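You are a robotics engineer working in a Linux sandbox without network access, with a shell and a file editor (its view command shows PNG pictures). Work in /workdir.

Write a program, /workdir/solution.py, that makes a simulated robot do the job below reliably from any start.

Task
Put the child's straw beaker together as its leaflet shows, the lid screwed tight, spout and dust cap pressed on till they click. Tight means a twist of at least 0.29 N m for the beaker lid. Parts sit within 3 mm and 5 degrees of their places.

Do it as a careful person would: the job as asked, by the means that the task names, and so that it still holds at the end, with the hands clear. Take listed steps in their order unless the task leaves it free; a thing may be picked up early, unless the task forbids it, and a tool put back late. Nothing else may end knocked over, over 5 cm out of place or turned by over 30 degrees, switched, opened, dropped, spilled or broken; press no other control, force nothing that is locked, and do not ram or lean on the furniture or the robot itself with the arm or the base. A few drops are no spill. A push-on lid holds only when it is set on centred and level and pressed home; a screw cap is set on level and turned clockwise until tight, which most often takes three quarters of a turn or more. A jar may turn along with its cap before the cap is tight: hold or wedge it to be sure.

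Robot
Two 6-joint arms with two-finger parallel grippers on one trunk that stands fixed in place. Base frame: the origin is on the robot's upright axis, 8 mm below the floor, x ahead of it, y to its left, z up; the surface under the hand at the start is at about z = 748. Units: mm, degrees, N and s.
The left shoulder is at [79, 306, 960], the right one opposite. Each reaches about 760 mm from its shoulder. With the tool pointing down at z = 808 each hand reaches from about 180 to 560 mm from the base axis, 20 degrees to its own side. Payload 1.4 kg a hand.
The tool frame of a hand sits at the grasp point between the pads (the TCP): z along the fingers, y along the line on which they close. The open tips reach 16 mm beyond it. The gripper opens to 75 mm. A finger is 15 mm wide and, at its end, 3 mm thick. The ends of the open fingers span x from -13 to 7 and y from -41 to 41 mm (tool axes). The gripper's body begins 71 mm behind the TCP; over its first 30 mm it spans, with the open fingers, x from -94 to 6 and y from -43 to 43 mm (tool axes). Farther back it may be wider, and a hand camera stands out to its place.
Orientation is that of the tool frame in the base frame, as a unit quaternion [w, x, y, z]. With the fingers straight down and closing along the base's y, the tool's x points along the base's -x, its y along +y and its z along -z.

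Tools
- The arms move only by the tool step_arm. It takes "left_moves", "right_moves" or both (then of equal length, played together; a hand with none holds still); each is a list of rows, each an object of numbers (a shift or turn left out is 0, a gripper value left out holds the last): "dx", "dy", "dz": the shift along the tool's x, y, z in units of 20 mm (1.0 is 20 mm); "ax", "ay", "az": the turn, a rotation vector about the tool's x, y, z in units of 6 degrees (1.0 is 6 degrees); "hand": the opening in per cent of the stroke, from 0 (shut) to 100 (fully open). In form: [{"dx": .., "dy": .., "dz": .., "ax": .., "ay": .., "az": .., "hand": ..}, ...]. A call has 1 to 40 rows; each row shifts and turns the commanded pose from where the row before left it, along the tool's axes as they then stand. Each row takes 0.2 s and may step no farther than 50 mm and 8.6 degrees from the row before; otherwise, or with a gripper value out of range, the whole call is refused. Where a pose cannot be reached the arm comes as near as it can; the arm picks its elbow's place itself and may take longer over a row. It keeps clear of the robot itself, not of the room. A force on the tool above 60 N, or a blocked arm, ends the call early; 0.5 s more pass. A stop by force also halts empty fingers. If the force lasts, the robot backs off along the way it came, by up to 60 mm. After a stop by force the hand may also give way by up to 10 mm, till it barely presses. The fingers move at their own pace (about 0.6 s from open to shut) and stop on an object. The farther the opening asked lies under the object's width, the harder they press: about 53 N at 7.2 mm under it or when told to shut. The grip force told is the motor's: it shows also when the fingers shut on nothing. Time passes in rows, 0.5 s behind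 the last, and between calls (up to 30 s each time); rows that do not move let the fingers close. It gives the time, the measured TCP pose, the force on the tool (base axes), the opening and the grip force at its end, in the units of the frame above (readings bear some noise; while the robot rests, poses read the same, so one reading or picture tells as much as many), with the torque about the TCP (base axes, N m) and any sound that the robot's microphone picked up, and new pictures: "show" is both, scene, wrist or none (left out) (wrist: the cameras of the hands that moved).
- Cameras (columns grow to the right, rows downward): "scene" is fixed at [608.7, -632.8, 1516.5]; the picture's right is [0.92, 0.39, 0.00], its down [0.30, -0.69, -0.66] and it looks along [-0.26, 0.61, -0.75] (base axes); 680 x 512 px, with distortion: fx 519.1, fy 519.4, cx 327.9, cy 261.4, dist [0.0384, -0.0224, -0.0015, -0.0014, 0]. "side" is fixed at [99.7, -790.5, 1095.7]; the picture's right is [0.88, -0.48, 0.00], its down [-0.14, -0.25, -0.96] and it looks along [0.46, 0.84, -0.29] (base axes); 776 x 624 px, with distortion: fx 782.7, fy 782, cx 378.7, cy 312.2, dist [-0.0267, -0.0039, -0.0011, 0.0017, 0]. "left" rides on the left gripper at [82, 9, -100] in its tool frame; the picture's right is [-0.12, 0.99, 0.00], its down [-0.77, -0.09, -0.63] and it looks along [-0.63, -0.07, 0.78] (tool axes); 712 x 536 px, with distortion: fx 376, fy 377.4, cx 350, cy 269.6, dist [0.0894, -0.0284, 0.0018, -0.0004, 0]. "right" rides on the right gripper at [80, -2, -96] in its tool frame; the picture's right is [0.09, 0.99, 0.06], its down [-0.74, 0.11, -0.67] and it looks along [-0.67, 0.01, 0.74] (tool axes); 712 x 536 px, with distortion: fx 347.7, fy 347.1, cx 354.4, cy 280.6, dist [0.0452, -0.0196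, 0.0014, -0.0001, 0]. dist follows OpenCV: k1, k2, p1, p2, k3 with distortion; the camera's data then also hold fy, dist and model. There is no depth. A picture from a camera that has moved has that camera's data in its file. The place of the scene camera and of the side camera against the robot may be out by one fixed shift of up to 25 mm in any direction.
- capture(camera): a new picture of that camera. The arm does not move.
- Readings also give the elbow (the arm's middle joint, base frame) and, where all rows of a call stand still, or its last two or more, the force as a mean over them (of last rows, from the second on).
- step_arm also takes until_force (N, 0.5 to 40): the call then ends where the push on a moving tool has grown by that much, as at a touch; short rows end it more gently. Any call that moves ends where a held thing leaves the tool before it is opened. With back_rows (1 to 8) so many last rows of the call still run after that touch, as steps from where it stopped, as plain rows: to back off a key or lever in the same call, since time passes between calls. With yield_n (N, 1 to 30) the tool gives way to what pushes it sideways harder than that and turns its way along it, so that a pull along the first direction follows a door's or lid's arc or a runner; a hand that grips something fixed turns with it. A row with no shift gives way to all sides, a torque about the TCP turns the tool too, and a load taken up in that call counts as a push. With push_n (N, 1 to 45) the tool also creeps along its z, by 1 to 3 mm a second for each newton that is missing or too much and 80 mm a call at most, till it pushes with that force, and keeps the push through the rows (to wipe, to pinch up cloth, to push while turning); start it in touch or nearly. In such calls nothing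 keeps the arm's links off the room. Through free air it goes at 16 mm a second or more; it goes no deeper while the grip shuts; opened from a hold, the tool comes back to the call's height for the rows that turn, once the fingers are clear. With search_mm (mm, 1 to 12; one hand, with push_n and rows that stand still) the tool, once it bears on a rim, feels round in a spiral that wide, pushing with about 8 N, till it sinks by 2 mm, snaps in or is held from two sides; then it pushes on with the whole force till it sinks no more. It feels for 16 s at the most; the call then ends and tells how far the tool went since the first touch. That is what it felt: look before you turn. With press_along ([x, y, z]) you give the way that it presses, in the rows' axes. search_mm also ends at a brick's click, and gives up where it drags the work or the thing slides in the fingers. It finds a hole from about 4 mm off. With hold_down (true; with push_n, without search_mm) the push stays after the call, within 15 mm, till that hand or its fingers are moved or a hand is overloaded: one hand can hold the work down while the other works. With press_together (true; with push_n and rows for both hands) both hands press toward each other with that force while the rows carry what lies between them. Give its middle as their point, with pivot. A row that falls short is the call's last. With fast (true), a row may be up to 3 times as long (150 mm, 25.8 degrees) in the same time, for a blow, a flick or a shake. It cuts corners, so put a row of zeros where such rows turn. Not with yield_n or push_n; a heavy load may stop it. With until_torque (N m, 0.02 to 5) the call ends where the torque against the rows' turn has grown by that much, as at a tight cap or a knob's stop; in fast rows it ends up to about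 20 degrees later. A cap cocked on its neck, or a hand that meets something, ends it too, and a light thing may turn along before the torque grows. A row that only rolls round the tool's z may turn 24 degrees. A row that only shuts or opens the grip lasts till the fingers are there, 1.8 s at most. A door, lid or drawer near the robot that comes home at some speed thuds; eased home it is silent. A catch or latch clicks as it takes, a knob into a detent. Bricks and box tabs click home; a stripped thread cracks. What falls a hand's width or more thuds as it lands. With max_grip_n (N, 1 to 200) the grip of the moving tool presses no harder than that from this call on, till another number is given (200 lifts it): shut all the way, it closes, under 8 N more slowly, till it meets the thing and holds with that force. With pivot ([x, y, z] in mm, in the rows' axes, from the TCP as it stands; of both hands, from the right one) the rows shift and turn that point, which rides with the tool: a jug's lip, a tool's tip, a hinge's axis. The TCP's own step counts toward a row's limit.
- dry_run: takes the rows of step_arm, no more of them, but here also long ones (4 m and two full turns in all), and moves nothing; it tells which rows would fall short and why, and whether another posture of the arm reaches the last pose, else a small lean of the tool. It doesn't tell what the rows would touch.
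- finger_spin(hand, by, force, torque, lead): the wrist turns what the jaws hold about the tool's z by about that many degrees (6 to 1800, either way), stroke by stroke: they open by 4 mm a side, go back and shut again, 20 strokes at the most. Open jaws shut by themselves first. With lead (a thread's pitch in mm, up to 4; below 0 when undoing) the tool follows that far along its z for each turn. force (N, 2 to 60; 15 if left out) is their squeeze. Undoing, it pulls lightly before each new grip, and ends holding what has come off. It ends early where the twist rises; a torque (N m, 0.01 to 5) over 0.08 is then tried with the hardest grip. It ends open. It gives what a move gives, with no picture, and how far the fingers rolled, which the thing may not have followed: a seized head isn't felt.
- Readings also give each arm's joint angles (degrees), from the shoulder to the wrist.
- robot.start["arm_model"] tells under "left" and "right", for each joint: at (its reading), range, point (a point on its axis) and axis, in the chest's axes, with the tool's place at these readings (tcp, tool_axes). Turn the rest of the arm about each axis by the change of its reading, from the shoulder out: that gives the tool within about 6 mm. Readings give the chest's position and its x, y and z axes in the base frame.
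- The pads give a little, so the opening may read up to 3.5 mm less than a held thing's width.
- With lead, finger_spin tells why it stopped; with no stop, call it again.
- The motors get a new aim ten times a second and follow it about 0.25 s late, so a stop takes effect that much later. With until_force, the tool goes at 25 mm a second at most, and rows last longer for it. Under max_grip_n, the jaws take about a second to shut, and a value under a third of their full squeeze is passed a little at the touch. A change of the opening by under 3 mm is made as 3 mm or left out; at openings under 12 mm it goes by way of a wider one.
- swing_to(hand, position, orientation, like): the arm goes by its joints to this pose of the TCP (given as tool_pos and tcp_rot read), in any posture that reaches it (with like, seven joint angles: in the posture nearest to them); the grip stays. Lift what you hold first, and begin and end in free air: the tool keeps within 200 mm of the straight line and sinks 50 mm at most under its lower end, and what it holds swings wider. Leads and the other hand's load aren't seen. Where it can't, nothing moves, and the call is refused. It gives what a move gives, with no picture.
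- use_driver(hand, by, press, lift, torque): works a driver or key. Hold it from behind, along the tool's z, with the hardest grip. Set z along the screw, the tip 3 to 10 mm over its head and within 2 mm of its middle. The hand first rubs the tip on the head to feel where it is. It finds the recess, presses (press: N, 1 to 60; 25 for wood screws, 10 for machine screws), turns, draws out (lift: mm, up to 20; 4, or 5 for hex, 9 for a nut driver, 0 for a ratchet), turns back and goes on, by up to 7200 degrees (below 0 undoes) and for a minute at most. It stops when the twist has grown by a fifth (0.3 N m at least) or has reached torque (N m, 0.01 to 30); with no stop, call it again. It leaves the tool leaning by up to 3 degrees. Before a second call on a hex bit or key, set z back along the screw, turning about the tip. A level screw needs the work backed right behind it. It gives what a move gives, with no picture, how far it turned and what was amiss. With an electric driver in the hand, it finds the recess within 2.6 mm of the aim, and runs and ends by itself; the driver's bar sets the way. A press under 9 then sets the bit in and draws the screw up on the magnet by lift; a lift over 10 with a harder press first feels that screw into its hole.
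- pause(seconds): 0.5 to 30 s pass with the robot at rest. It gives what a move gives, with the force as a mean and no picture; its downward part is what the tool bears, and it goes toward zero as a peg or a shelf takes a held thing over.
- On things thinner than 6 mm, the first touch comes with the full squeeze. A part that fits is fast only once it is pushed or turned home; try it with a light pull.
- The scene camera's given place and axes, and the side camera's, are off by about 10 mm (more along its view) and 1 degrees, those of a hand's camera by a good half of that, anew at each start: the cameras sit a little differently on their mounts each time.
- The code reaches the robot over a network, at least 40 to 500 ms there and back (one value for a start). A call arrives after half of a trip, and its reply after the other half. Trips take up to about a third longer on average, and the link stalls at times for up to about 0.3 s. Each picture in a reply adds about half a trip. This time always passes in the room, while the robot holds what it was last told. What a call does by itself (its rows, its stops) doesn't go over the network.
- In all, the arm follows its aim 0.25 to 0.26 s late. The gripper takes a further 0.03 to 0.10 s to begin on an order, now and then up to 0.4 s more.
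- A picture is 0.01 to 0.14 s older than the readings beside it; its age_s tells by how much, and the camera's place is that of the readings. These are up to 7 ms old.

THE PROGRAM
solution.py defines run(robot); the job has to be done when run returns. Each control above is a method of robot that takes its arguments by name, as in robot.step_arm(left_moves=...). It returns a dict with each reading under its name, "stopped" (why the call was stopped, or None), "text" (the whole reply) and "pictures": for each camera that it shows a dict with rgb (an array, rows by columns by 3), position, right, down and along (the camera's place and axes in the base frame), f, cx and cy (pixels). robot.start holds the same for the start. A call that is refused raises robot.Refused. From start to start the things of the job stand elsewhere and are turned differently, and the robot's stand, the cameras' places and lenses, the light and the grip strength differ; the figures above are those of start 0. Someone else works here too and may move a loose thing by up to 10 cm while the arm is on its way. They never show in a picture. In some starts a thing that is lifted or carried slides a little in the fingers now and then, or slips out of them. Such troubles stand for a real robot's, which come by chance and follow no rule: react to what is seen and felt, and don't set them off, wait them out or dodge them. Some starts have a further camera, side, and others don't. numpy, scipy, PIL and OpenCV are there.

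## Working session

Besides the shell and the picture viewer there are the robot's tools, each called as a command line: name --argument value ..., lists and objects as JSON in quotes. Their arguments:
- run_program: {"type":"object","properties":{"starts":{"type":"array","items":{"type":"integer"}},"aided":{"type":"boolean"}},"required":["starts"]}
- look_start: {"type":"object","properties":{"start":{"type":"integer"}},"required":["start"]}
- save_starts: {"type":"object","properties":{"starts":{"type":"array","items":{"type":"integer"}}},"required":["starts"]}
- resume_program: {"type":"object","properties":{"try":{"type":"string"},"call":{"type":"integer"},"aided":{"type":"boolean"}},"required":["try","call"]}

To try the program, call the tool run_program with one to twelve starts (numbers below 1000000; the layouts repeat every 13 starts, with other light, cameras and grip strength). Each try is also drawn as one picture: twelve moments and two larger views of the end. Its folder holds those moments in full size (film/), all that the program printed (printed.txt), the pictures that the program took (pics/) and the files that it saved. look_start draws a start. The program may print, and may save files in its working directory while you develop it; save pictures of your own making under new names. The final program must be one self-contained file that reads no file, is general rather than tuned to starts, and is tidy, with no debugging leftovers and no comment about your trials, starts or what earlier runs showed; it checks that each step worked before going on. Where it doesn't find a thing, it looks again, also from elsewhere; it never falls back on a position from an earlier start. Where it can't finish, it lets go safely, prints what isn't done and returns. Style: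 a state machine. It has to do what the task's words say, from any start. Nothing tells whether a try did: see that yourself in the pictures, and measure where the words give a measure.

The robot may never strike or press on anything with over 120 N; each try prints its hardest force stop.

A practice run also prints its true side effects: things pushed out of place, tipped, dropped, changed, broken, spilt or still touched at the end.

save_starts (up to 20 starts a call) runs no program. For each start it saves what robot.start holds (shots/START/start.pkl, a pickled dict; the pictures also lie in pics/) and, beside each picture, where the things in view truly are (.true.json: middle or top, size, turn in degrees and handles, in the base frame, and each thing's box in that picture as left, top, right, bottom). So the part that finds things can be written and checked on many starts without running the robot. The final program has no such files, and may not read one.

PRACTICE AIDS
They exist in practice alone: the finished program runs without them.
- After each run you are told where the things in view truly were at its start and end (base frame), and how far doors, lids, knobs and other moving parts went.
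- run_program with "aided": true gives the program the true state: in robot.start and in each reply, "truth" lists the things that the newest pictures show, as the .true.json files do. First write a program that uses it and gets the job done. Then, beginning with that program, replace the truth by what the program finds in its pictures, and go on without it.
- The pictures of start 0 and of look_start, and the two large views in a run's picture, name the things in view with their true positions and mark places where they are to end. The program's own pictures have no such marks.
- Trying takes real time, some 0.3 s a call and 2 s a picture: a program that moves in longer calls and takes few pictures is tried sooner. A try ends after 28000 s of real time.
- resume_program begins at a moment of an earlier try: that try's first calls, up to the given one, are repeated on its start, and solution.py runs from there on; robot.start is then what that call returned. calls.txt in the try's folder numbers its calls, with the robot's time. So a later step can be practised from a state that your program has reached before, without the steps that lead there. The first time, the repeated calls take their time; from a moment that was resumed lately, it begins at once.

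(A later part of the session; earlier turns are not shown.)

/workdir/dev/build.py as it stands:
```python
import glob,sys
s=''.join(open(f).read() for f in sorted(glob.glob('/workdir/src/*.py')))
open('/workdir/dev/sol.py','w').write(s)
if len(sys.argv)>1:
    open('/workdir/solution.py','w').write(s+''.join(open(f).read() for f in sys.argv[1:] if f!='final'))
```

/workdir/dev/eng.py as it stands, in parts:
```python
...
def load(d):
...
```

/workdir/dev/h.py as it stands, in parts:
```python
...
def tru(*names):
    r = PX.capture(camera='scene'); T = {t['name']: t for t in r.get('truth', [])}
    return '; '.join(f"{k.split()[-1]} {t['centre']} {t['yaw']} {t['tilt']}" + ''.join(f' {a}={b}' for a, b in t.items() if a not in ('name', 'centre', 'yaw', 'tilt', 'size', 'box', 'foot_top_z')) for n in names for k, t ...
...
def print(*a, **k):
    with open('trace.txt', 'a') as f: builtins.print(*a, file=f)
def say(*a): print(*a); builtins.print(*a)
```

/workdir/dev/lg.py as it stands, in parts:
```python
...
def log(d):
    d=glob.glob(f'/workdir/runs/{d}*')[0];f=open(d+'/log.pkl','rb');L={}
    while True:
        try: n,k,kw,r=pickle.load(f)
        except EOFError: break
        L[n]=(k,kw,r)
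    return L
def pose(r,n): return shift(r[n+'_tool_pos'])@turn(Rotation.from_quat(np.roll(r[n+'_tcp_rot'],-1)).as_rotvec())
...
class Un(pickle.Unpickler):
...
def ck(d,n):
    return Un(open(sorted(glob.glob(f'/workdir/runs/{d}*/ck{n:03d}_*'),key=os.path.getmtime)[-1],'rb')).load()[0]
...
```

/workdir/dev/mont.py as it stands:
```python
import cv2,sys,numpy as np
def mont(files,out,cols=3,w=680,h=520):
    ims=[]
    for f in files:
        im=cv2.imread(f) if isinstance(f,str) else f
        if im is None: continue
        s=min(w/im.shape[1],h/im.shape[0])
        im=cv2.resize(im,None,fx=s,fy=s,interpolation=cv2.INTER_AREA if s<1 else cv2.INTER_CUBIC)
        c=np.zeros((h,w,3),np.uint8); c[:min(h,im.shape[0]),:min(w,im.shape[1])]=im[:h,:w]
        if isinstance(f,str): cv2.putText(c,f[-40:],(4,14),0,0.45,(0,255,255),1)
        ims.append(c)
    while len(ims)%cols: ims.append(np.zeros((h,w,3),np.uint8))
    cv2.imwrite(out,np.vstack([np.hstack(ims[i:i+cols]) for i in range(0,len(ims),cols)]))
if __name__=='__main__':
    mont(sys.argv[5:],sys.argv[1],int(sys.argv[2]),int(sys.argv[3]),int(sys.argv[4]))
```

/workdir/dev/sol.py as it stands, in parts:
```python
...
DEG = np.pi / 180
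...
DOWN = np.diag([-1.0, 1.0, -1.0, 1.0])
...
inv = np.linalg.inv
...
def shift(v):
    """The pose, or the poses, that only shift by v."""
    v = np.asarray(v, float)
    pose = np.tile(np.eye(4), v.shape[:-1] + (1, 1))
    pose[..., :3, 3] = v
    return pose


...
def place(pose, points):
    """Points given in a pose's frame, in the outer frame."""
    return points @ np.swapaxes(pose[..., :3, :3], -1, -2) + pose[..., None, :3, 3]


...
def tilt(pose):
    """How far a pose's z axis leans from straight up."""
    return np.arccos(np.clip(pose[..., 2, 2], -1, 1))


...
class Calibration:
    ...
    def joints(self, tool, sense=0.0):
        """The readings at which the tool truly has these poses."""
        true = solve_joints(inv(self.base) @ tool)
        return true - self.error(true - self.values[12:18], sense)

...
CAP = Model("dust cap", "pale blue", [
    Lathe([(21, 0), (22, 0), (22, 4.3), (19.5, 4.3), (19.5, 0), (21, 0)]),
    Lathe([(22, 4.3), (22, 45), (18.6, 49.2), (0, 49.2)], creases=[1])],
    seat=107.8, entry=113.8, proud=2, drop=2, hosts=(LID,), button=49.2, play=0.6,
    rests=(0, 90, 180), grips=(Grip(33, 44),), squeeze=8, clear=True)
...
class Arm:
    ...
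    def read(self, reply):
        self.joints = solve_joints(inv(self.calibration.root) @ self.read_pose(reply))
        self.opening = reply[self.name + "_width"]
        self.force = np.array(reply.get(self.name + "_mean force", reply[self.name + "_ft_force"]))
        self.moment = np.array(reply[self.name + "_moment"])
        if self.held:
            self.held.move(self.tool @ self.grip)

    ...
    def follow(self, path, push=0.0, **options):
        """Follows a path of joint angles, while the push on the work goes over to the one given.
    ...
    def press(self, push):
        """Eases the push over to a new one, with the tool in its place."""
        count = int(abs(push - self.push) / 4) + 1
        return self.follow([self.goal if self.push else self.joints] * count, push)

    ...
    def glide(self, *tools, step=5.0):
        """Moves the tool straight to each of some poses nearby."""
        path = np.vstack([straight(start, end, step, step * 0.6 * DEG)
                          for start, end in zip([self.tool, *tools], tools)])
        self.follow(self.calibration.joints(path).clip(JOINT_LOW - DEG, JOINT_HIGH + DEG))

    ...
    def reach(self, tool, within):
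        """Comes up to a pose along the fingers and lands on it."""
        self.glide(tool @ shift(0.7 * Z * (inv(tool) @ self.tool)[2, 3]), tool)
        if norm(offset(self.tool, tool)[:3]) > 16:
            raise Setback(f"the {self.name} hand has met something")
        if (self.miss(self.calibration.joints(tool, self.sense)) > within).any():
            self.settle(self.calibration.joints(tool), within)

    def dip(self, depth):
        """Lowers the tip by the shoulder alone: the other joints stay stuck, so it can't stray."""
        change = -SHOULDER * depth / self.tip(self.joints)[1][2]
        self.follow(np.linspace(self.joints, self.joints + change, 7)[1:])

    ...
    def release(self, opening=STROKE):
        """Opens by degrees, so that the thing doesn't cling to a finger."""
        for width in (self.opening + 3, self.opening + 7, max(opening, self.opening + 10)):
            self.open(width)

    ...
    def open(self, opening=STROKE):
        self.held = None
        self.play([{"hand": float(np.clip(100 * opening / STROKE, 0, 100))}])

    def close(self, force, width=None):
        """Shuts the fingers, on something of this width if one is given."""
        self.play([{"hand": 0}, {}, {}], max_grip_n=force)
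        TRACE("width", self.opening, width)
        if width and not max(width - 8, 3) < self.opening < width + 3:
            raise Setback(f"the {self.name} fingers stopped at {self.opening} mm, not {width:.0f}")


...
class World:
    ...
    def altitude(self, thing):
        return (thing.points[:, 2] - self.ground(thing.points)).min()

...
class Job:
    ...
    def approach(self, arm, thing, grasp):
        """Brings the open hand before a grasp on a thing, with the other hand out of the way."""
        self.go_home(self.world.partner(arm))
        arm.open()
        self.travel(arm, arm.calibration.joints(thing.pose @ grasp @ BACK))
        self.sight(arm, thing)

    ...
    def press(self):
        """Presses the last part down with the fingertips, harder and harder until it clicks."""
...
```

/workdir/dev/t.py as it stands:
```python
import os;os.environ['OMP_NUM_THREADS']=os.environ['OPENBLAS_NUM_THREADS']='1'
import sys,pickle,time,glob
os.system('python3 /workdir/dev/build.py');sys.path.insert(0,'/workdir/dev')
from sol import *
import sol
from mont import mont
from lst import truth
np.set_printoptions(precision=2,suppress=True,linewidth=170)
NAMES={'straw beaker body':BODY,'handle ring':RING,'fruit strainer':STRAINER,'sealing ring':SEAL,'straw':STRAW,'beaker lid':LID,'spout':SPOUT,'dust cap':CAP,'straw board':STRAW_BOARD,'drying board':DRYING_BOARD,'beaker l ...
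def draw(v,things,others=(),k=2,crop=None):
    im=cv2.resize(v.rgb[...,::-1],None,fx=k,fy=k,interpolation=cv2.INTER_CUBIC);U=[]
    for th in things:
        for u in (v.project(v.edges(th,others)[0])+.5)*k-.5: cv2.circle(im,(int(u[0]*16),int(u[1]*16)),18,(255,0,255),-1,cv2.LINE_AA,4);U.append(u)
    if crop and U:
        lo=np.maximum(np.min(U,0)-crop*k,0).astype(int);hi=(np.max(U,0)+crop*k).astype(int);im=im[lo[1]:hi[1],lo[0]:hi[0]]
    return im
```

```bash
cd /workdir && ls runs/035_start30/pics | grep png | awk -F_ '$1>=520 && $1<=560' | tr '\n' ' '; cd runs/035_start30/pics; python3 ../../../dev/mont.py /tmp/m.png 3 600 452 $(ls *.png | awk -F_ '$1>=527 && $1<=547' | head -6); cd /workdir; grep -n "" runs/035_start30/trace.txt | sed -n '/== 479/,/== 540/p' | cut -c1-150 | tail -22
```

```text
529_right.png 535_right.png 539_right.png 540_left.png 343:     521 track dust cap 0.61 [-0.2  0.1  0.3  0.   0.  -0. ]
344:     521 compare dust cap 0.64 0.75 
345:    521 relative [1.1 2.2 6.5] [-1.  -0.3]
346:    521 miss [1.7 1.5]
347:     526 track beaker body 0.78 [-0.5 -0.2  0.2 -0.   0.1 -0.1]
348:     526 track beaker body 0.72 [-0.5 -0.3 -0.3  0.9 -0.1  0.3]
349:     526 track dust cap 0.61 [-0.2  0.2  0.5  0.  -0.1  0. ]
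350:     526 compare dust cap 0.63 0.74 
351:    526 relative [1.7 1.1 7.5] [-1.  -0.5]
352:    526 miss [0.4 0.5]
353:     529 track beaker body 0.77 [-0.4  1.1 -0.3 -0.1 -0.2  0.3]
354:     529 track beaker body 0.73 [-1.  -1.2  0.4  0.5 -0.  -1. ]
355:     529 track dust cap 0.63 [ 0.2  0.1 -0.   0.2 -0.2  0. ]
356:     529 compare dust cap 0.64 0.77 
357:    529 relative [ 0.5 -0.3 -1.9] [ 0.1 -0.2]
358:== 533 t=1349 cpu=236 CHECK
359:     535 track beaker body 0.80 [ 0.2 -0.2  0.1  0.1  0.1 -0.2]
360:     535 track beaker body 0.73 [-0.9 -0.5  0.2  0.7 -0.1  0.5]
361:     535 compare dust cap 0.31 0.76 
362:SETBACK 535 CHECK (6): the dust cap isn't seen on the beaker
363:== 535 t=1349 cpu=239 RECOVER
364:== 540 t=1372 cpu=240 SURVEY
```

View /tmp/m.png

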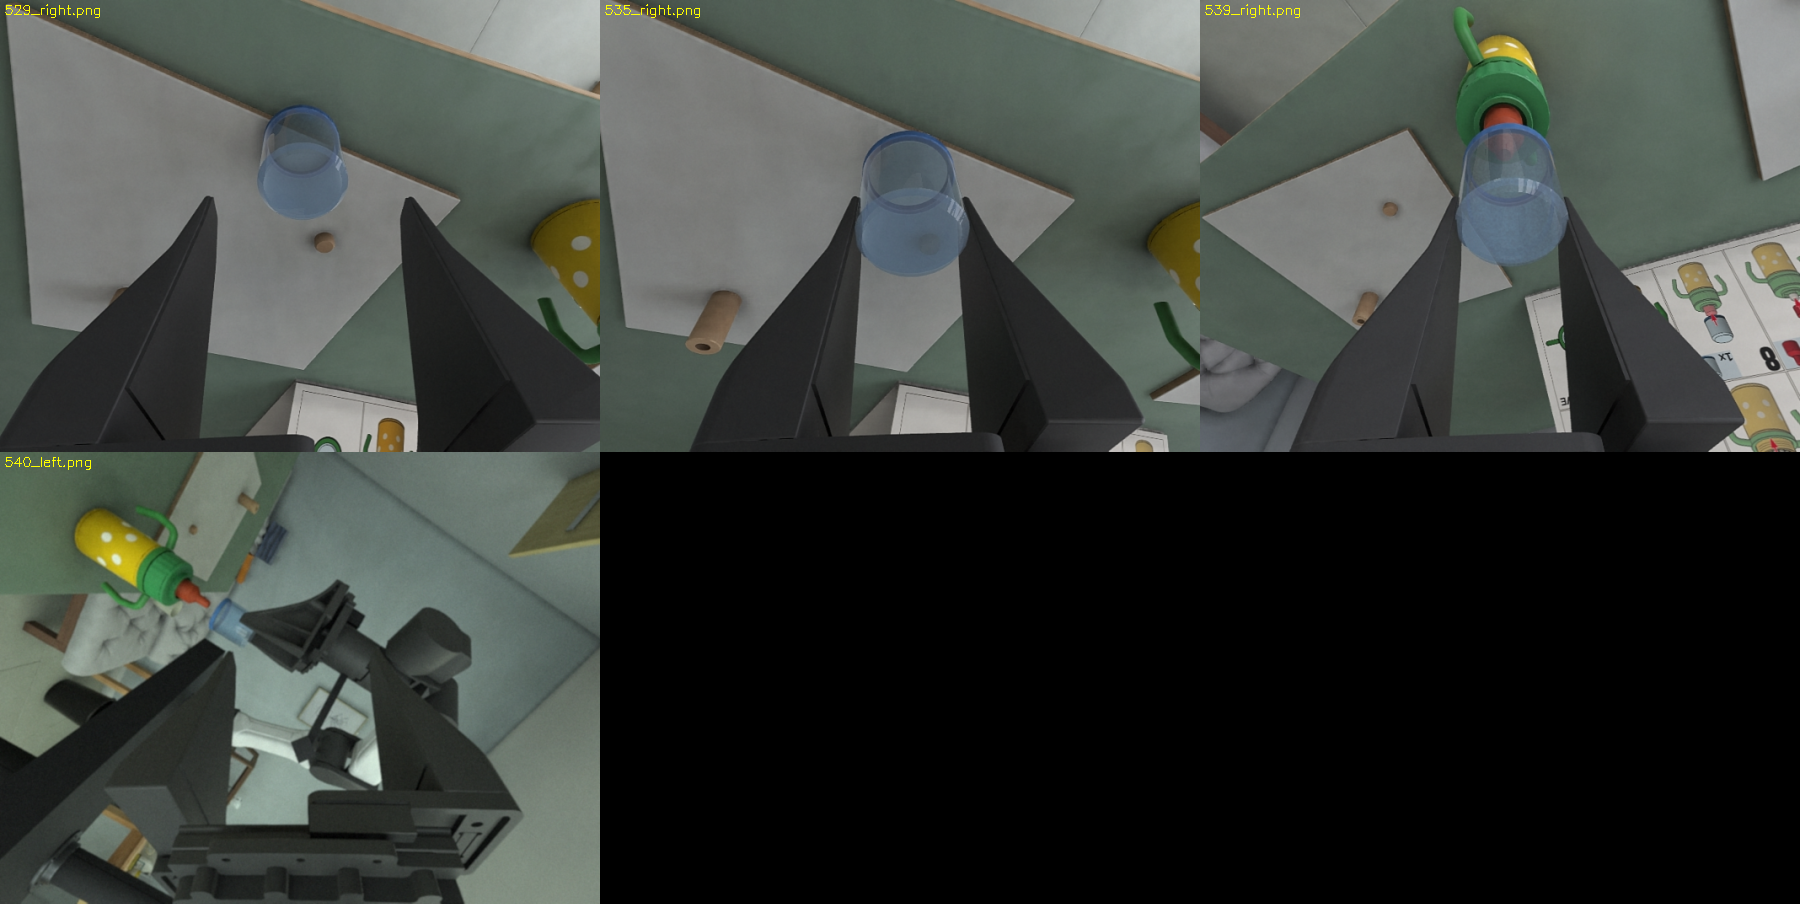

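```bash
cd /workdir/runs/035_start30; python3 ../../dev/mont.py /tmp/m.png 4 450 560 t529_ccap0.jpg t529_ccap1.jpg t535_ccap0.jpg t535_ccap1.jpg; cat ../../dev/lg.py | head -80; sed -n '525,540p' calls.txt | cut -c1-160
```

```text
from t import *
def log(d):
    d=glob.glob(f'/workdir/runs/{d}*')[0];f=open(d+'/log.pkl','rb');L={}
    while True:
        try: n,k,kw,r=pickle.load(f)
        except EOFError: break
        L[n]=(k,kw,r)
    return L
def pose(r,n): return shift(r[n+'_tool_pos'])@turn(Rotation.from_quat(np.roll(r[n+'_tcp_rot'],-1)).as_rotvec())
def joints(r,n): return solve_joints(inv(shift([60,300*SIDES[n],960]))@pose(r,n))
class Un(pickle.Unpickler):
    def persistent_load(s,k): return None if k=='PX' else getattr(sol,k)
def ck(d,n):
    return Un(open(sorted(glob.glob(f'/workdir/runs/{d}*/ck{n:03d}_*'),key=os.path.getmtime)[-1],'rb')).load()[0]
def cmds(L):
    C={n:pose(L[min(L)][2],n) for n in SIDES};O={}
    for i,(k,kw,r) in L.items():
        for n in SIDES:
            for row in kw.get(n+'_moves',[]):
                v=np.array([row.get(x,0) for x in ROW_KEYS])*ROW_UNITS;C[n]=C[n]@shift(v[:3])@turn(v[3:])
        O[i]=dict(C)
    return O
import json
def picture(d,L,n):
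    """the picture dict (with rgb) of capture call n"""
    k,kw,r=L[n];c=kw['camera'];p=dict(r['pictures'][c]);d=glob.glob(f'/workdir/runs/{d}*')[0]
    caps=[i for i in L if L[i][0]=='capture'];F=sorted(glob.glob(d+'/pics/*.png'),key=lambda f:int(os.path.basename(f).split('_')[0]))
    f=F[len(F)-len(caps)+caps.index(n)];assert f.endswith(c+'.png');p['rgb']=cv2.imread(f)[...,::-1].copy();p['file']=f;return p
def view(j,d,L,n):
    class R:
        def capture(s,camera): return {'pictures':{camera:picture(d,L,n)}}
    for a in j.arms:
        m=max([i for i in L if i<n and (a.name+'_moves' in L[i][1] or L[i][0]=='start')]);a.read(L[m][2])
    j.world.robot=R();return j.world.view(L[n][1]['camera'])
def tru(L,n,name):
    return [(t['centre'],t['yaw'],t['tilt']) for t in L[n][2].get('truth',[]) if t['name'].endswith(name)]
class Replay:
    """plays the logged replies from call n+1 on"""
    class Refused(Exception): pass
    def __init__(s,j,d,n):
        s.d,s.L,s.n=d,log(d),n;j.world.robot=s
        for a in j.arms: a.robot=s
    def step_arm(s,**kw):
        s.n+=1;k,kw2,r=s.L[s.n];assert k=='step_arm',(s.n,k);return r
    def capture(s,camera):
        s.n+=1;assert s.L[s.n][1].get('camera')==camera,(s.n,camera);return {'pictures':{camera:picture(s.d,s.L,s.n)}}
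def seek(j,R,n):
    """arms as they were before call n"""
    R.n=n-1
    for a in j.arms:
        m=max([i for i in R.L if i<n and (a.name+'_moves' in R.L[i][1] or R.L[i][0]=='start')]);a.read(R.L[m][2])
def rels(j): return ' '.join(f"{p.model.name.split()[-1][:3]}{(offset(inv(p.seat_on(j.body))@p.pose,np.eye(4)))[:3].round(1)}" for p in j.body.load)
def at(d,state,k=0):
    """job and replay at the k-th checkpoint of a state"""
    f=sorted(glob.glob(f'/workdir/runs/{d}/ck*_{state}.pk'),key=lambda f:int(f.split('/ck')[1].split('_')[0]))[k];n=int(f.split('/ck')[1].split('_')[0])
    j=Un(open(f,'rb')).load()[0];return j,Replay(j,d,n)
def survey(j):
    V=[];W=j.world;old=W.find_all
    def fa(things,views): V.extend(views);return old(things,views)
    W.find_all=fa
    try: j.survey()
    finally: del W.find_all
    return V
def crops(vs,things,W,point,size=90,k=2,both=True,out='/tmp/m.jpg'):
    o=[];o2=[]
    for v in vs:
        u=v.project(point[None])[0].astype(int);a=np.pad(v.rgb[...,::-1],((400,400),(400,400),(0,0)));x,y=(u+400-size//2).clip(0,1200)
        im=cv2.resize(a[y:y+size,x:x+size],(int(size*k),)*2,interpolation=cv2.INTER_CUBIC);o2.append(im.copy())
        for s in things:
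            for p in (v.project(v.edges(s,W.things)[0])-u+size//2+.5)*k: cv2.circle(im,(int(p[0]),int(p[1])),0,(255,0,255),-1)
        o.append(im)
    cv2.imwrite(out,np.vstack([np.hstack(o),np.hstack(o2)][:1+both]))
np.set_printoptions(precision=2,suppress=True,linewidth=170)
525 1332.2 s capture
526 1332.6 s capture
527 1337.9 s step_arm
528 1338.2 s capture
529 1338.7 s capture
530 1343.0 s step_arm
531 1344.2 s step_arm
532 1345.4 s step_arm
533 1348.8 s step_arm
534 1349.1 s capture
535 1349.6 s capture
536 1354.3 s step_arm
537 1356.1 s step_arm
538 1364.5 s step_arm
539 1370.4 s step_arm
540 1371.5 s step_arm
```

View /tmp/m.png

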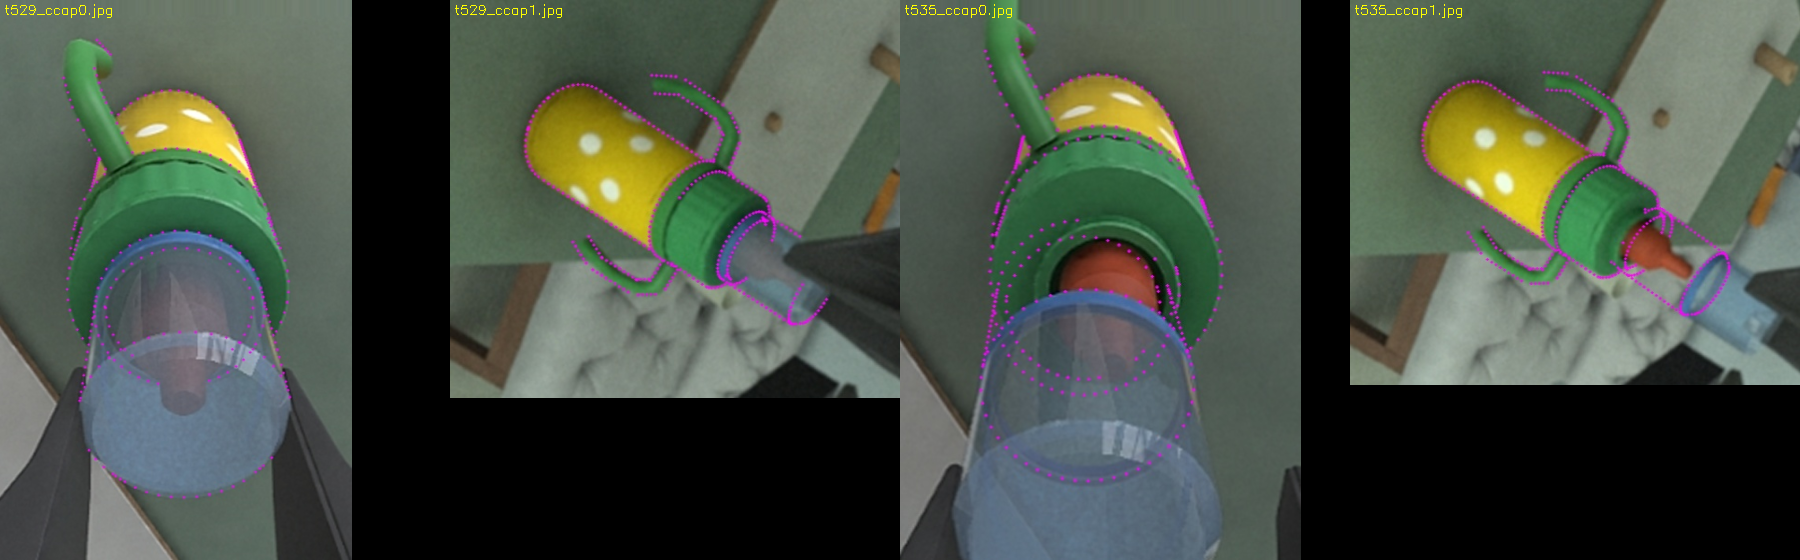

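```bash
cd /workdir && cat > dev/e1.py <<'E'
j=JOB;arm=j.plan.arm;T=arm.tool
def st(t): say(t,arm.opening,(arm.tool-T)[:3,3].round(1),arm.force,arm.clicked,tru('cap','body'))
st('begin')
arm.close(8);arm.glide(shift(-42*Z)@T,step=3);st('down');arm.release(54);st('released')
arm.glide(shift(-52*Z)@T,step=3);st('wiped');arm.open(66);st('wider');arm.glide(T);st('up')
E
python3 dev/build.py dev/h.py
```

```text
(no output)
```

resume_program --try "035_start30" --call 535 --aided true

```text
start 30: the program ran to its end; ended at 1371 s after 14 calls; force stops 0; side effects: straw cup hood is still touched; picture: runs/039_start30/film.png
truly, at the start (base frame, mm): straw beaker body middle [520.0, -122.0, 787.0], turned 117.0 degrees; handle ring middle [718.0, 142.0, 775.0], turned -97.0 degrees; fruit strainer middle [644.0, 196.0, 773.0], turned 91.0 degrees; sealing ring middle [535.0, 86.0, 761.0], turned 52.0 degrees; straw middle [476.0, -437.0, 802.0], turned 78.0 degrees; beaker lid middle [561.0, -372.0, 764.0], turned 90.0 degrees; spout middle [487.0, -355.0, 759.0], turned 130.0 degrees; dust cap middle [358.0, -314.0, 772.0], turned -15.0 degrees; straw board middle [460.0, -371.0, 764.0], turned -114.0 degrees
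truly, at the end (base frame, mm): straw beaker body middle [430.0, -117.0, 787.0], turned 107.0 degrees; handle ring middle [430.0, -119.0, 793.0], turned 167.0 degrees; beaker lid middle [430.0, -117.0, 834.0], turned -48.0 degrees; spout middle [430.0, -117.0, 862.0], turned -112.0 degrees; dust cap middle [441.0, -111.0, 913.0], turned -62.0 degrees; drying board middle [602.0, 128.0, 773.0], turned -103.0 degrees; straw board middle [460.0, -371.0, 764.0], turned -114.0 degrees; beaker leaflet middle [824.0, -163.0, 874.0], turned -114.0 degrees
begin 52.8 [0. 0. 0.] [-0.4 -0.4 -0.9] False cap [424.0, -124.0, 911.0] -62.0 0; body [427.0, -120.0, 787.0] 101.0 0
down 39.5 [  0.    0.5 -41. ] [-1.1  0.4  0.6] False cap [430.0, -120.0, 870.0] -62.0 0; body [427.0, -120.0, 787.0] 101.0 0
released 53.5 [  0.7   0.9 -40.9] [-0.3  0.  -0.1] False cap [435.0, -116.0, 871.0] -62.0 1; body [429.0, -119.0, 787.0] 101.0 0
wiped 53.5 [  0.9   1.3 -48.1] [1.7 0.5 0.7] False cap [432.0, -117.0, 869.0] -62.0 14; body [424.0, -122.0, 787.0] 108.0 0
wider 65.5 [  1.    0.9 -48.2] [0.6 0.5 0.4] False cap [436.0, -114.0, 870.0] -62.0 16; body [428.0, -119.0, 787.0] 108.0 0
up 65.5 [1.7 0.7 1.9] [-0.8  0.6  0.3] False cap [441.0, -111.0, 913.0] -62.0 2; body [430.0, -117.0, 787.0] 107.0 0
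```

```bash
cd /workdir && for d in runs/0{28,29,30,31,32,33,34,35}_*; do f=$d/trace.txt; [ -f $f ] || f=$d/printed.txt; grep -A6 "PICK dust cap" $f | grep -E "PICK|width|grasp" | sed -E 's/.*PICK dust cap (left|right) cost [0-9]+ (pitch [0-9]+).*/|\2/; s/ +[0-9]+ (width|grasp)/\1/' | tr '\n' ' ' | sed "s|^|$(basename $d) |" | tr -s ' '; echo; done | grep pitch | cut -c1-200
```

```text
028_start12 |pitch 0 grasp [ 0.9 -0.3 0.2 -0.3 0. 0.1] width 40.8 42.15 
029_start11 |pitch 0 grasp [-1.2 0. 0. -0.2 -0. -0.1] width 41.9 42.53 
029_start13 |pitch 30 grasp [-0.2 0.3 -0.5 -0.1 -0.1 -0.3] width 41.6 42.8 
029_start14 |pitch 10 grasp [-0.5 0.6 0.7 -0.1 -0. -0.2] width 44.5 46.12 
029_start15 |pitch 0 grasp [-1.3 -0.2 -0.5 0.1 0.2 -0.2] width 38.4 42.83 
029_start16 |pitch 10 grasp [0.3 0.7 0.7 0.1 0.2 0.3] width 41.1 42.12 
030_start17 |pitch 0 grasp [ 0.1 0.8 -0.6 -0.1 -0.1 0.2] width 37.2 41.14 
030_start19 |pitch 10 grasp [ 1.3 1.2 -0.1 -0.2 0. 0.1] width 41.5 43.77 |pitch 10 grasp [ 0.9 0.1 0.2 0. 0. -0.1] width 42.5 43.77 
030_start20 |pitch 20 grasp [ 0.7 -0.5 1. 0.2 -0.1 -0. ] width 39.9 43.0 
030_start21 |pitch 10 grasp [-0. -1.1 0.7 0.3 0.2 0. ] width 39.2 40.95 
030_start23 |pitch 10 grasp [ 0.7 0.8 -1.1 -0. 0.2 -0.2] width 40.2 41.27 
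034_start18 |pitch 10 grasp [-0.2 -0.1 -0.5 -0.2 0.1 -0.1] width 44.0 46.19 
034_start22 |pitch 0 grasp [ 1.1 -1.6 1.2 0.2 0.5 0.1] width 43.6 46.24 
034_start27 |pitch 10 grasp [-1.2 0.1 -0.6 0. -0.2 0.1] width 44.4 46.21 
034_start28 |pitch 0 grasp [ 2.1 0.9 1.1 -0.2 0.3 0.1] width 40.0 42.84 
034_start29 |pitch 10 grasp [ 1.3 -0.5 -0.3 0. -0.1 -0. ] width 40.8 42.17 
034_start31 |pitch 20 grasp [ 0.2 0.7 -0.4 -0.2 0. 0. ] width 41.8 46.16 
034_start32 |pitch 10 grasp [-1. -0. -0.5 -0.3 -0. -0.1] width 41.0 43.71 
034_start33 |pitch 20 grasp [ 1.2 1.3 -0.3 -0.3 0.1 -0.3] width 42.0 43.02 
035_start26 |pitch 30 grasp [ 0.3 0.6 -0.8 -0.3 -0.1 0.1] width 40.5 42.86 
035_start30 |pitch 0 grasp [-1. -0.2 -1. -0.1 0.2 0.3] width 39.5 41.09 
035_start31 |pitch 20 grasp [ 0.7 -0.4 0.1 -0.2 0.3 -0.2] width 43.3 46.18 
035_start34 |pitch 10 grasp [-0.1 -0.9 0.6 0.1 0.1 0.3] width 39.9 40.93 
035_start35 |pitch 0 grasp [ 1. -0. -0.4 0.1 -0.1 -0.1] width 45.1 46.15 
035_start36 |pitch 10 grasp [-0.1 0.2 0.8 0. -0.1 -0. ] width 40.5 41.2 
035_start37 |pitch 10 grasp [-1.2 0.5 -1.2 -0.1 0.1 0.2] width 41.8 42.61 
035_start38 |pitch 10 grasp [ 0.1 0.3 -0.2 -0.1 -0. 0. ] width 40.6 42.17 
```

```bash
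cd /workdir && cat > dev/e1.py <<'E'
j=JOB;arm=j.plan.arm;T=arm.tool
def st(t): say(t,arm.opening,(arm.tool-T)[:3,3].round(1),tru('cap'))
st('begin');h=j.world.altitude(arm.held)
arm.glide(shift(-(h-2)*Z)@T,step=3);st('down');arm.release(60);st('released')
arm.glide(T);st('up')
E
echo '{"from":"/workdir/runs/035_start30/ck479_SET_ON.pk","exp":"/workdir/dev/e1.py"}' > dev/cfg.json; python3 dev/build.py dev/h.py; python3 - <<'E'
import sys;sys.path.insert(0,'/workdir/dev')
from lg import *
L=log('035_start30')
print([(n,L[n][2]['right_width'],L[n][2]['right_grip_force']) for n in range(475,536) if L[n][0]=='step_arm'])
E
```

```text
[(475, 74.9, 0.1), (476, 74.9, 0.1), (477, 39.5, 7.5), (478, 39.5, 6.8), (480, 39.5, 7.4), (481, 39.5, 6.4), (482, 39.5, 7.2), (485, 39.5, 7.2), (486, 39.5, 7.1), (487, 39.5, 7.3), (488, 39.5, 6.8), (489, 39.5, 6.9), (490, 39.5, 7.0), (491, 39.5, 7.4), (492, 39.5, 7.1), (493, 39.5, 7.5), (494, 39.5, 7.8), (495, 39.5, 7.3), (496, 39.5, 7.3), (497, 39.5, 8.2), (498, 39.5, 7.3), (499, 39.5, 8.2), (500, 39.5, 7.3), (501, 39.5, 6.6), (502, 39.5, 7.5), (503, 39.5, 8.0), (504, 39.5, 7.7), (505, 39.5, 7.0), (508, 39.5, 7.3), (509, 39.5, 6.8), (510, 39.5, 7.7), (511, 39.5, 7.5), (512, 39.5, 7.2), (515, 39.5, 7.5), (516, 39.5, 7.3), (517, 39.5, 6.9), (518, 39.5, 7.0), (519, 39.5, 7.0), (522, 39.5, 7.7), (523, 39.5, 7.3), (524, 39.5, 7.0), (527, 39.5, 7.6), (530, 42.0, 0.0), (531, 46.9, 0.1), (532, 52.8, 0.0), (533, 52.8, 0.1)]
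```

resume_program --try "035_start30" --call 479 --aided true

```text
start 30: the program ran to its end; ended at 1219 s after 9 calls; force stops 0; side effects: none; picture: runs/040_start30/film.png
truly, at the start (base frame, mm): straw beaker body middle [520.0, -122.0, 787.0], turned 117.0 degrees; handle ring middle [718.0, 142.0, 775.0], turned -97.0 degrees; fruit strainer middle [644.0, 196.0, 773.0], turned 91.0 degrees; sealing ring middle [535.0, 86.0, 761.0], turned 52.0 degrees; straw middle [476.0, -437.0, 802.0], turned 78.0 degrees; beaker lid middle [561.0, -372.0, 764.0], turned 90.0 degrees; spout middle [487.0, -355.0, 759.0], turned 130.0 degrees; dust cap middle [358.0, -314.0, 772.0], turned -15.0 degrees; straw board middle [460.0, -371.0, 764.0], turned -114.0 degrees
truly, at the end (base frame, mm): straw beaker body middle [428.0, -121.0, 787.0], turned 101.0 degrees; handle ring middle [427.0, -122.0, 793.0], turned 161.0 degrees; beaker lid middle [428.0, -121.0, 834.0], turned -54.0 degrees; spout middle [428.0, -121.0, 862.0], turned -118.0 degrees; dust cap middle [360.0, -313.0, 772.0], turned -15.0 degrees; straw board middle [460.0, -371.0, 764.0], turned -114.0 degrees
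begin 39.5 [0. 0. 0.] cap [360.0, -313.0, 799.0] -15.0 1
down 39.5 [ -2.9   0.  -26.2] cap [360.0, -313.0, 774.0] -15.0 1
released 60.5 [ -0.8   0.5 -25.5] cap [360.0, -313.0, 772.0] -15.0 0
up 60.5 [ 3.5 -0.1  1.7] cap [360.0, -313.0, 772.0] -15.0 0
```

```bash
cd /workdir && cat > dev/e1.py <<'E'
j=JOB;arm=j.plan.arm;arm.read(PX.start);T=arm.tool
def st(t): say(t,arm.opening,(arm.tool-T)[:3,3].round(1),tru('cap','body'))
st('begin')
arm.release(66);st('released')
for i in range(3):
    arm.close(8);st('closed');arm.release(66);st('released')
E
python3 dev/build.py dev/h.py
```

```text
(no output)
```

resume_program --try "035_start30" --call 526 --aided true

```text
start 30: the program ran to its end; ended at 1361 s after 23 calls; force stops 0; side effects: none; picture: runs/041_start30/film.png
truly, at the start (base frame, mm): straw beaker body middle [520.0, -122.0, 787.0], turned 117.0 degrees; handle ring middle [718.0, 142.0, 775.0], turned -97.0 degrees; fruit strainer middle [644.0, 196.0, 773.0], turned 91.0 degrees; sealing ring middle [535.0, 86.0, 761.0], turned 52.0 degrees; straw middle [476.0, -437.0, 802.0], turned 78.0 degrees; beaker lid middle [561.0, -372.0, 764.0], turned 90.0 degrees; spout middle [487.0, -355.0, 759.0], turned 130.0 degrees; dust cap middle [358.0, -314.0, 772.0], turned -15.0 degrees; straw board middle [460.0, -371.0, 764.0], turned -114.0 degrees
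truly, at the end (base frame, mm): straw beaker body middle [428.0, -120.0, 787.0], turned 101.0 degrees; handle ring middle [428.0, -121.0, 793.0], turned 161.0 degrees; beaker lid middle [428.0, -120.0, 834.0], turned -54.0 degrees; spout middle [428.0, -120.0, 862.0], turned -118.0 degrees; dust cap middle [428.0, -120.0, 866.0], turned -62.0 degrees; drying board middle [602.0, 128.0, 773.0], turned -103.0 degrees; straw board middle [460.0, -371.0, 764.0], turned -114.0 degrees; beaker leaflet middle [824.0, -163.0, 874.0], turned -114.0 degrees
begin 39.5 [0. 0. 0.] cap [428.0, -121.0, 885.0] -63.0 1; body [428.0, -121.0, 787.0] 101.0 0
released 66.5 [ 1.4 -0.1 -0. ] cap [428.0, -121.0, 866.0] -63.0 0; body [427.0, -121.0, 787.0] 101.0 0
closed 39.5 [1.  0.3 0.3] cap [428.0, -120.0, 866.0] -62.0 1; body [428.0, -120.0, 787.0] 101.0 0
released 65.8 [1.  0.3 0.3] cap [428.0, -120.0, 866.0] -62.0 0; body [428.0, -120.0, 787.0] 101.0 0
closed 39.5 [1.  0.3 0.3] cap [429.0, -120.0, 866.0] -62.0 0; body [428.0, -120.0, 787.0] 101.0 0
released 65.8 [1.  0.3 0.3] cap [428.0, -120.0, 866.0] -62.0 0; body [428.0, -120.0, 787.0] 101.0 0
closed 39.9 [1.  0.2 0.3] cap [429.0, -120.0, 866.0] -62.0 0; body [428.0, -120.0, 787.0] 101.0 0
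released 65.8 [1.  0.2 0.3] cap [428.0, -120.0, 866.0] -62.0 0; body [428.0, -120.0, 787.0] 101.0 0
```

```bash
cd /workdir/runs/035_start30; python3 ../../dev/mont.py /tmp/m.png 4 450 560 t521_ccap1.jpg t526_ccap0.jpg t526_ccap1.jpg t529_ccap1.jpg; cd /workdir; python3 - <<'E'
import sys;sys.path.insert(0,'/workdir/dev')
from lg import *
L=log('035_start30')
print([(n,L[n][2]['right_tool_pos']) for n in range(518,536) if L[n][0]=='step_arm'])
L=log('041_start30');print(L[min(L)][2]['right_tool_pos'])
E
grep -E "relative|miss" runs/035_start30/trace.txt | tail -11
```

```text
[(518, [429.3, -116.4, 900.0]), (519, [429.2, -116.9, 897.2]), (522, [428.8, -118.4, 900.4]), (523, [429.7, -118.1, 898.1]), (524, [429.7, -118.7, 898.0]), (527, [428.3, -118.5, 888.2]), (530, [427.6, -118.3, 888.0]), (531, [427.9, -118.6, 888.1]), (532, [427.9, -118.5, 888.1]), (533, [430.9, -118.4, 931.6])]
[428.5, -117.4, 898.5]
    484 relative [-0.3  2.3 48.2] [ 0.7 -0.5]
    484 miss [12.3 40.2]
    507 relative [0.3 1.7 7.9] [-0.7 -0.6]
    507 miss [1.8 0.2]
    514 relative [ 2.5 -0.6  9.8] [-1.  -0.6]
    514 miss [1.5 1.8]
    521 relative [1.1 2.2 6.5] [-1.  -0.3]
    521 miss [1.7 1.5]
    526 relative [1.7 1.1 7.5] [-1.  -0.5]
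    526 miss [0.4 0.5]
    529 relative [ 0.5 -0.3 -1.9] [ 0.1 -0.2]
```

View /tmp/m.png

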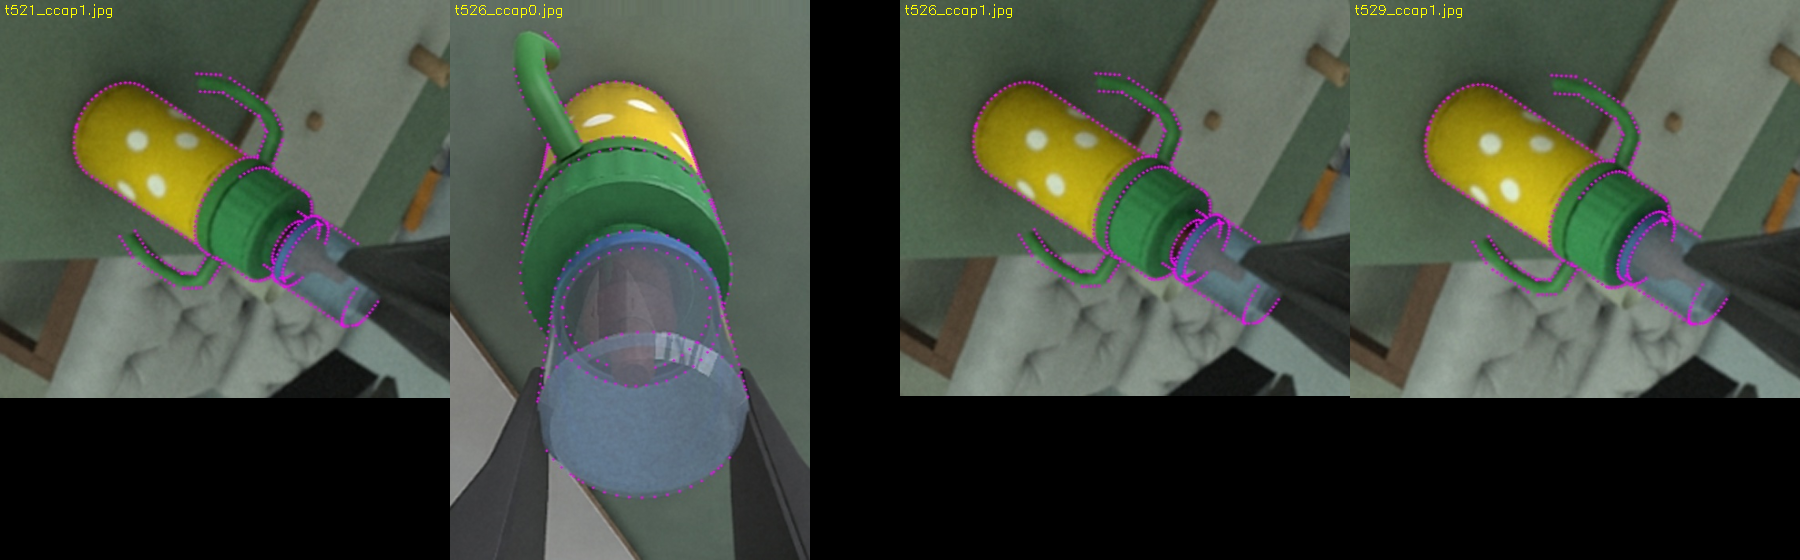

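```bash
cd /workdir && cat > dev/e1.py <<'E'
j=JOB;arm=j.plan.arm;T=arm.tool
def st(t): say(t,arm.opening,(arm.tool-T)[:3,3].round(1),arm.force,arm.clicked,tru('cap','body'))
say(PX.start['right_tool_pos'])
arm.close(8);arm.glide(shift(-44*Z)@T,step=3);st('down')
arm.press(20);st('pressed');arm.press(0);st('eased');arm.release(54);st('released')
arm.glide(T);st('up')
E
echo '{"from":"/workdir/runs/035_start30/ck535_RECOVER.pk","exp":"/workdir/dev/e1.py"}' > dev/cfg.json; python3 dev/build.py dev/h.py
```

```text
(no output)
```

resume_program --try "035_start30" --call 535 --aided true

```text
start 30: the program ran to its end; ended at 1372 s after 13 calls; force stops 0; side effects: straw cup hood is still touched; picture: runs/042_start30/film.png
truly, at the start (base frame, mm): straw beaker body middle [520.0, -122.0, 787.0], turned 117.0 degrees; handle ring middle [718.0, 142.0, 775.0], turned -97.0 degrees; fruit strainer middle [644.0, 196.0, 773.0], turned 91.0 degrees; sealing ring middle [535.0, 86.0, 761.0], turned 52.0 degrees; straw middle [476.0, -437.0, 802.0], turned 78.0 degrees; beaker lid middle [561.0, -372.0, 764.0], turned 90.0 degrees; spout middle [487.0, -355.0, 759.0], turned 130.0 degrees; dust cap middle [358.0, -314.0, 772.0], turned -15.0 degrees; straw board middle [460.0, -371.0, 764.0], turned -114.0 degrees
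truly, at the end (base frame, mm): straw beaker body middle [438.0, -116.0, 832.0], turned 100.0 degrees; handle ring middle [438.0, -117.0, 838.0], turned 160.0 degrees; beaker lid middle [437.0, -116.0, 879.0], turned -55.0 degrees; spout middle [436.0, -116.0, 906.0], turned -119.0 degrees; dust cap middle [436.0, -116.0, 910.0], turned -63.0 degrees; drying board middle [602.0, 128.0, 773.0], turned -103.0 degrees; straw board middle [460.0, -371.0, 764.0], turned -114.0 degrees; beaker leaflet middle [824.0, -163.0, 874.0], turned -114.0 degrees
[430.7, -117.9, 931.7]
down 39.5 [ -0.7   0.9 -41.2] [-1.3 -1.   1.5] False cap [429.0, -120.0, 870.0] -62.0 0; body [427.0, -120.0, 787.0] 101.0 0
pressed 39.5 [ -3.7  -0.4 -50. ] [ 0.4  0.1 16.6] True cap [426.0, -121.0, 865.0] -62.0 0; body [426.0, -121.0, 787.0] 101.0 0
eased 39.5 [ -3.2   0.7 -45.6] [-1.1 -0.6  0.1] True cap [426.0, -120.0, 865.0] -62.0 0; body [426.0, -120.0, 788.0] 101.0 0
released 54.6 [ -3.    0.7 -45.6] [-0.2  0.  -1.4] True cap [432.0, -115.0, 865.0] -62.0 0; body [432.0, -115.0, 788.0] 100.0 0
up 54.6 [ 1.1  0.4 -0.8] [1.9 0.9 0.1] True cap [436.0, -116.0, 910.0] -63.0 1; body [438.0, -116.0, 832.0] 100.0 1
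```

```bash
cd /workdir && cat > dev/x.py <<'E'
from lg import *
R=[]
for d in sorted(glob.glob('/workdir/runs/0[23][0-9]_*')):
    if not '028'<=d.split('/')[-1][:3]<='035': continue
    F=sorted(glob.glob(d+'/ck*_CHECK.pk'),key=lambda f:int(f.split('/ck')[1].split('_')[0]))
    for f in F[-1:]:
        try: j=Un(open(f,'rb')).load()[0]
        except Exception as e: continue
        if j.plan.thing.model is not CAP: continue
        a=j.plan.arm;s=j.world.table.scale
        R.append((place(a.grip,np.array([[0,0,49.2*s]]))[0].round(1).tolist(),d[-11:],round(s,3),round(tilt(a.grip@DOWN)/DEG)))
for r in sorted(R,key=lambda r:r[0][2]): print(*r)
j=ck('035_start30',479);print(place(j.plan.arm.grip,np.array([[0,0,49.2*j.world.table.scale]])))
E
cd dev && python3 x.py
```

```text
[2.9, -0.0, -13.3] 034_start32 0.994 7
[1.1, 0.4, -11.1] 034_start22 1.051 2
[-2.6, 0.1, -10.2] 030_start23 0.938 9
[-1.0, 0.1, -10.0] 029_start14 1.048 10
[0.1, 0.2, -8.9] 034_start28 0.974 1
[2.7, 0.1, -8.6] 029_start11 0.967 1
[-1.9, 0.3, -8.6] 034_start18 1.05 10
[0.2, 0.2, -8.6] 034_start27 1.05 10
[0.7, 0.0, -8.6] 035_start35 1.049 0
[0.2, 0.3, -8.4] 028_start12 0.958 0
[-0.3, 0.2, -8.4] 030_start19 0.995 11
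[-5.8, 0.3, -8.4] 035_start31 1.05 20
[4.3, 0.1, -8.4] 035_start34 0.93 11
[4.1, 0.2, -8.1] 034_start29 0.958 9
[-1.5, 0.0, -7.9] 030_start21 0.931 10
[-5.2, 0.3, -7.8] 030_start20 0.977 20
[2.4, 0.1, -7.7] 029_start16 0.957 10
[1.8, 0.3, -7.6] 030_start17 0.935 0
[2.0, 0.8, -6.9] 029_start15 0.973 2
[-2.0, -0.1, -6.6] 035_start38 0.959 11
[-6.4, 0.2, -6.5] 034_start33 0.978 20
[9.3, 0.3, -6.4] 035_start26 0.974 28
[4.4, 0.3, -6.3] 035_start37 0.968 10
[9.0, 0.1, -5.1] 029_start13 0.973 31
[0.9, 0.2, -4.6] 035_start36 0.936 10
[3.8, 0.2, -2.9] 035_start30 0.934 0
[[ 2.14  0.34 -6.52]]
```

```bash
cd /workdir && cat > dev/e1.py <<'E'
j=JOB;p=j.plan;arm=p.arm;c=p.thing
j.approach(arm,c,p.grasp)
top=lambda:place(inv(arm.tool)@c.pose,np.array([[0,0,49.2*c.scale]]))[0]
G=c.pose@p.grasp@shift(-19*Z)
arm.reach(G,(1,1));arm.close(5)
out=[]
for k in range(1,19):
    arm.dip(2.5)
    out.append(f'{top()[2]:.1f}/{arm.force[2]:.0f}/{arm.opening}')
say(*out);say(top(),tru('cap'));arm.press(0);arm.release(66);say(tru('cap'))
E
echo '{"from":"/workdir/runs/035_start30/ck469_PICK.pk","exp":"/workdir/dev/e1.py"}' > dev/cfg.json; python3 dev/build.py dev/h.py
```

```text
(no output)
```

resume_program --try "035_start30" --call 469 --aided true

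```text
start 30: the program ran to its end; ended at 1263 s after 33 calls; force stops 0; side effects: none; picture: runs/043_start30/film.png
truly, at the start (base frame, mm): straw beaker body middle [520.0, -122.0, 787.0], turned 117.0 degrees; handle ring middle [718.0, 142.0, 775.0], turned -97.0 degrees; fruit strainer middle [644.0, 196.0, 773.0], turned 91.0 degrees; sealing ring middle [535.0, 86.0, 761.0], turned 52.0 degrees; straw middle [476.0, -437.0, 802.0], turned 78.0 degrees; beaker lid middle [561.0, -372.0, 764.0], turned 90.0 degrees; spout middle [487.0, -355.0, 759.0], turned 130.0 degrees; dust cap middle [358.0, -314.0, 772.0], turned -15.0 degrees; straw board middle [460.0, -371.0, 764.0], turned -114.0 degrees
truly, at the end (base frame, mm): straw beaker body middle [428.0, -121.0, 787.0], turned 101.0 degrees; handle ring middle [427.0, -122.0, 793.0], turned 161.0 degrees; beaker lid middle [428.0, -121.0, 834.0], turned -54.0 degrees; spout middle [428.0, -121.0, 862.0], turned -118.0 degrees; dust cap middle [342.0, -311.0, 769.0], turned -23.0 degrees; straw board middle [460.0, -371.0, 764.0], turned -114.0 degrees
10.9/0/39.9 10.9/1/39.9 10.9/-1/39.9 10.6/0/39.9 10.7/-0/39.9 10.9/0/39.9 10.8/-0/39.9 10.9/0/39.9 10.8/0/39.9 10.7/0/39.9 10.7/1/39.9 10.7/0/39.9 11.1/-1/39.9 11.0/-0/39.9 10.8/0/39.9 10.8/0/39.9 10.8/-1/39.9 10.6/1/39.9
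[-9.2  0.7 10.6] cap [348.0, -313.0, 772.0] -15.0 0
cap [342.0, -311.0, 769.0] -23.0 17
```

```bash
cd /workdir && cat > dev/e1.py <<'E'
j=JOB;p=j.plan;arm=p.arm;c=p.thing
j.approach(arm,c,p.grasp)
top=lambda:place(inv(arm.tool)@c.pose,np.array([[0,0,49.2*c.scale]]))[0]
G=c.pose@p.grasp@shift(-19*Z)
arm.reach(G,(1,1));arm.close(4)
out=[]
for k in range(1,19):
    T=G@shift(2*k*Z);arm.follow([arm.calibration.joints(T)],6)
    out.append(f'{top()[2]:.1f}/{arm.force[2]:.0f}/{arm.opening}')
    if arm.force[2]>25: break
say(*out);say(top(),tru('cap'));arm.push=0;arm.press(0);arm.release(66);say(tru('cap'))
E
python3 dev/build.py dev/h.py
```

```text
(no output)
```

resume_program --try "035_start30" --call 469 --aided true

```text
start 30: the program ran to its end; ended at 1246 s after 33 calls; force stops 0; side effects: straw cup hood is still touched; picture: runs/044_start30/film.png
truly, at the start (base frame, mm): straw beaker body middle [520.0, -122.0, 787.0], turned 117.0 degrees; handle ring middle [718.0, 142.0, 775.0], turned -97.0 degrees; fruit strainer middle [644.0, 196.0, 773.0], turned 91.0 degrees; sealing ring middle [535.0, 86.0, 761.0], turned 52.0 degrees; straw middle [476.0, -437.0, 802.0], turned 78.0 degrees; beaker lid middle [561.0, -372.0, 764.0], turned 90.0 degrees; spout middle [487.0, -355.0, 759.0], turned 130.0 degrees; dust cap middle [358.0, -314.0, 772.0], turned -15.0 degrees; straw board middle [460.0, -371.0, 764.0], turned -114.0 degrees
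truly, at the end (base frame, mm): straw beaker body middle [428.0, -121.0, 787.0], turned 101.0 degrees; handle ring middle [427.0, -122.0, 793.0], turned 161.0 degrees; beaker lid middle [428.0, -121.0, 834.0], turned -54.0 degrees; spout middle [428.0, -121.0, 862.0], turned -118.0 degrees; dust cap middle [359.0, -326.0, 772.0], turned -14.0 degrees; straw board middle [460.0, -371.0, 764.0], turned -114.0 degrees
10.5/7/39.5 10.3/8/39.5 10.2/8/39.5 9.6/9/39.5 9.0/10/39.5 8.6/10/39.5 8.0/12/39.5 7.5/11/39.5 7.2/12/39.5 6.2/12/39.5 5.0/17/39.5 3.5/14/39.9 2.2/13/39.5 1.6/15/39.5 -0.5/15/39.9 -2.4/15/39.5 -5.1/13/39.5 -5.6/17/39.5
[ 2.9  0.6 -5.6] cap [360.0, -313.0, 772.0] -14.0 0
cap [359.0, -326.0, 772.0] -14.0 1
```

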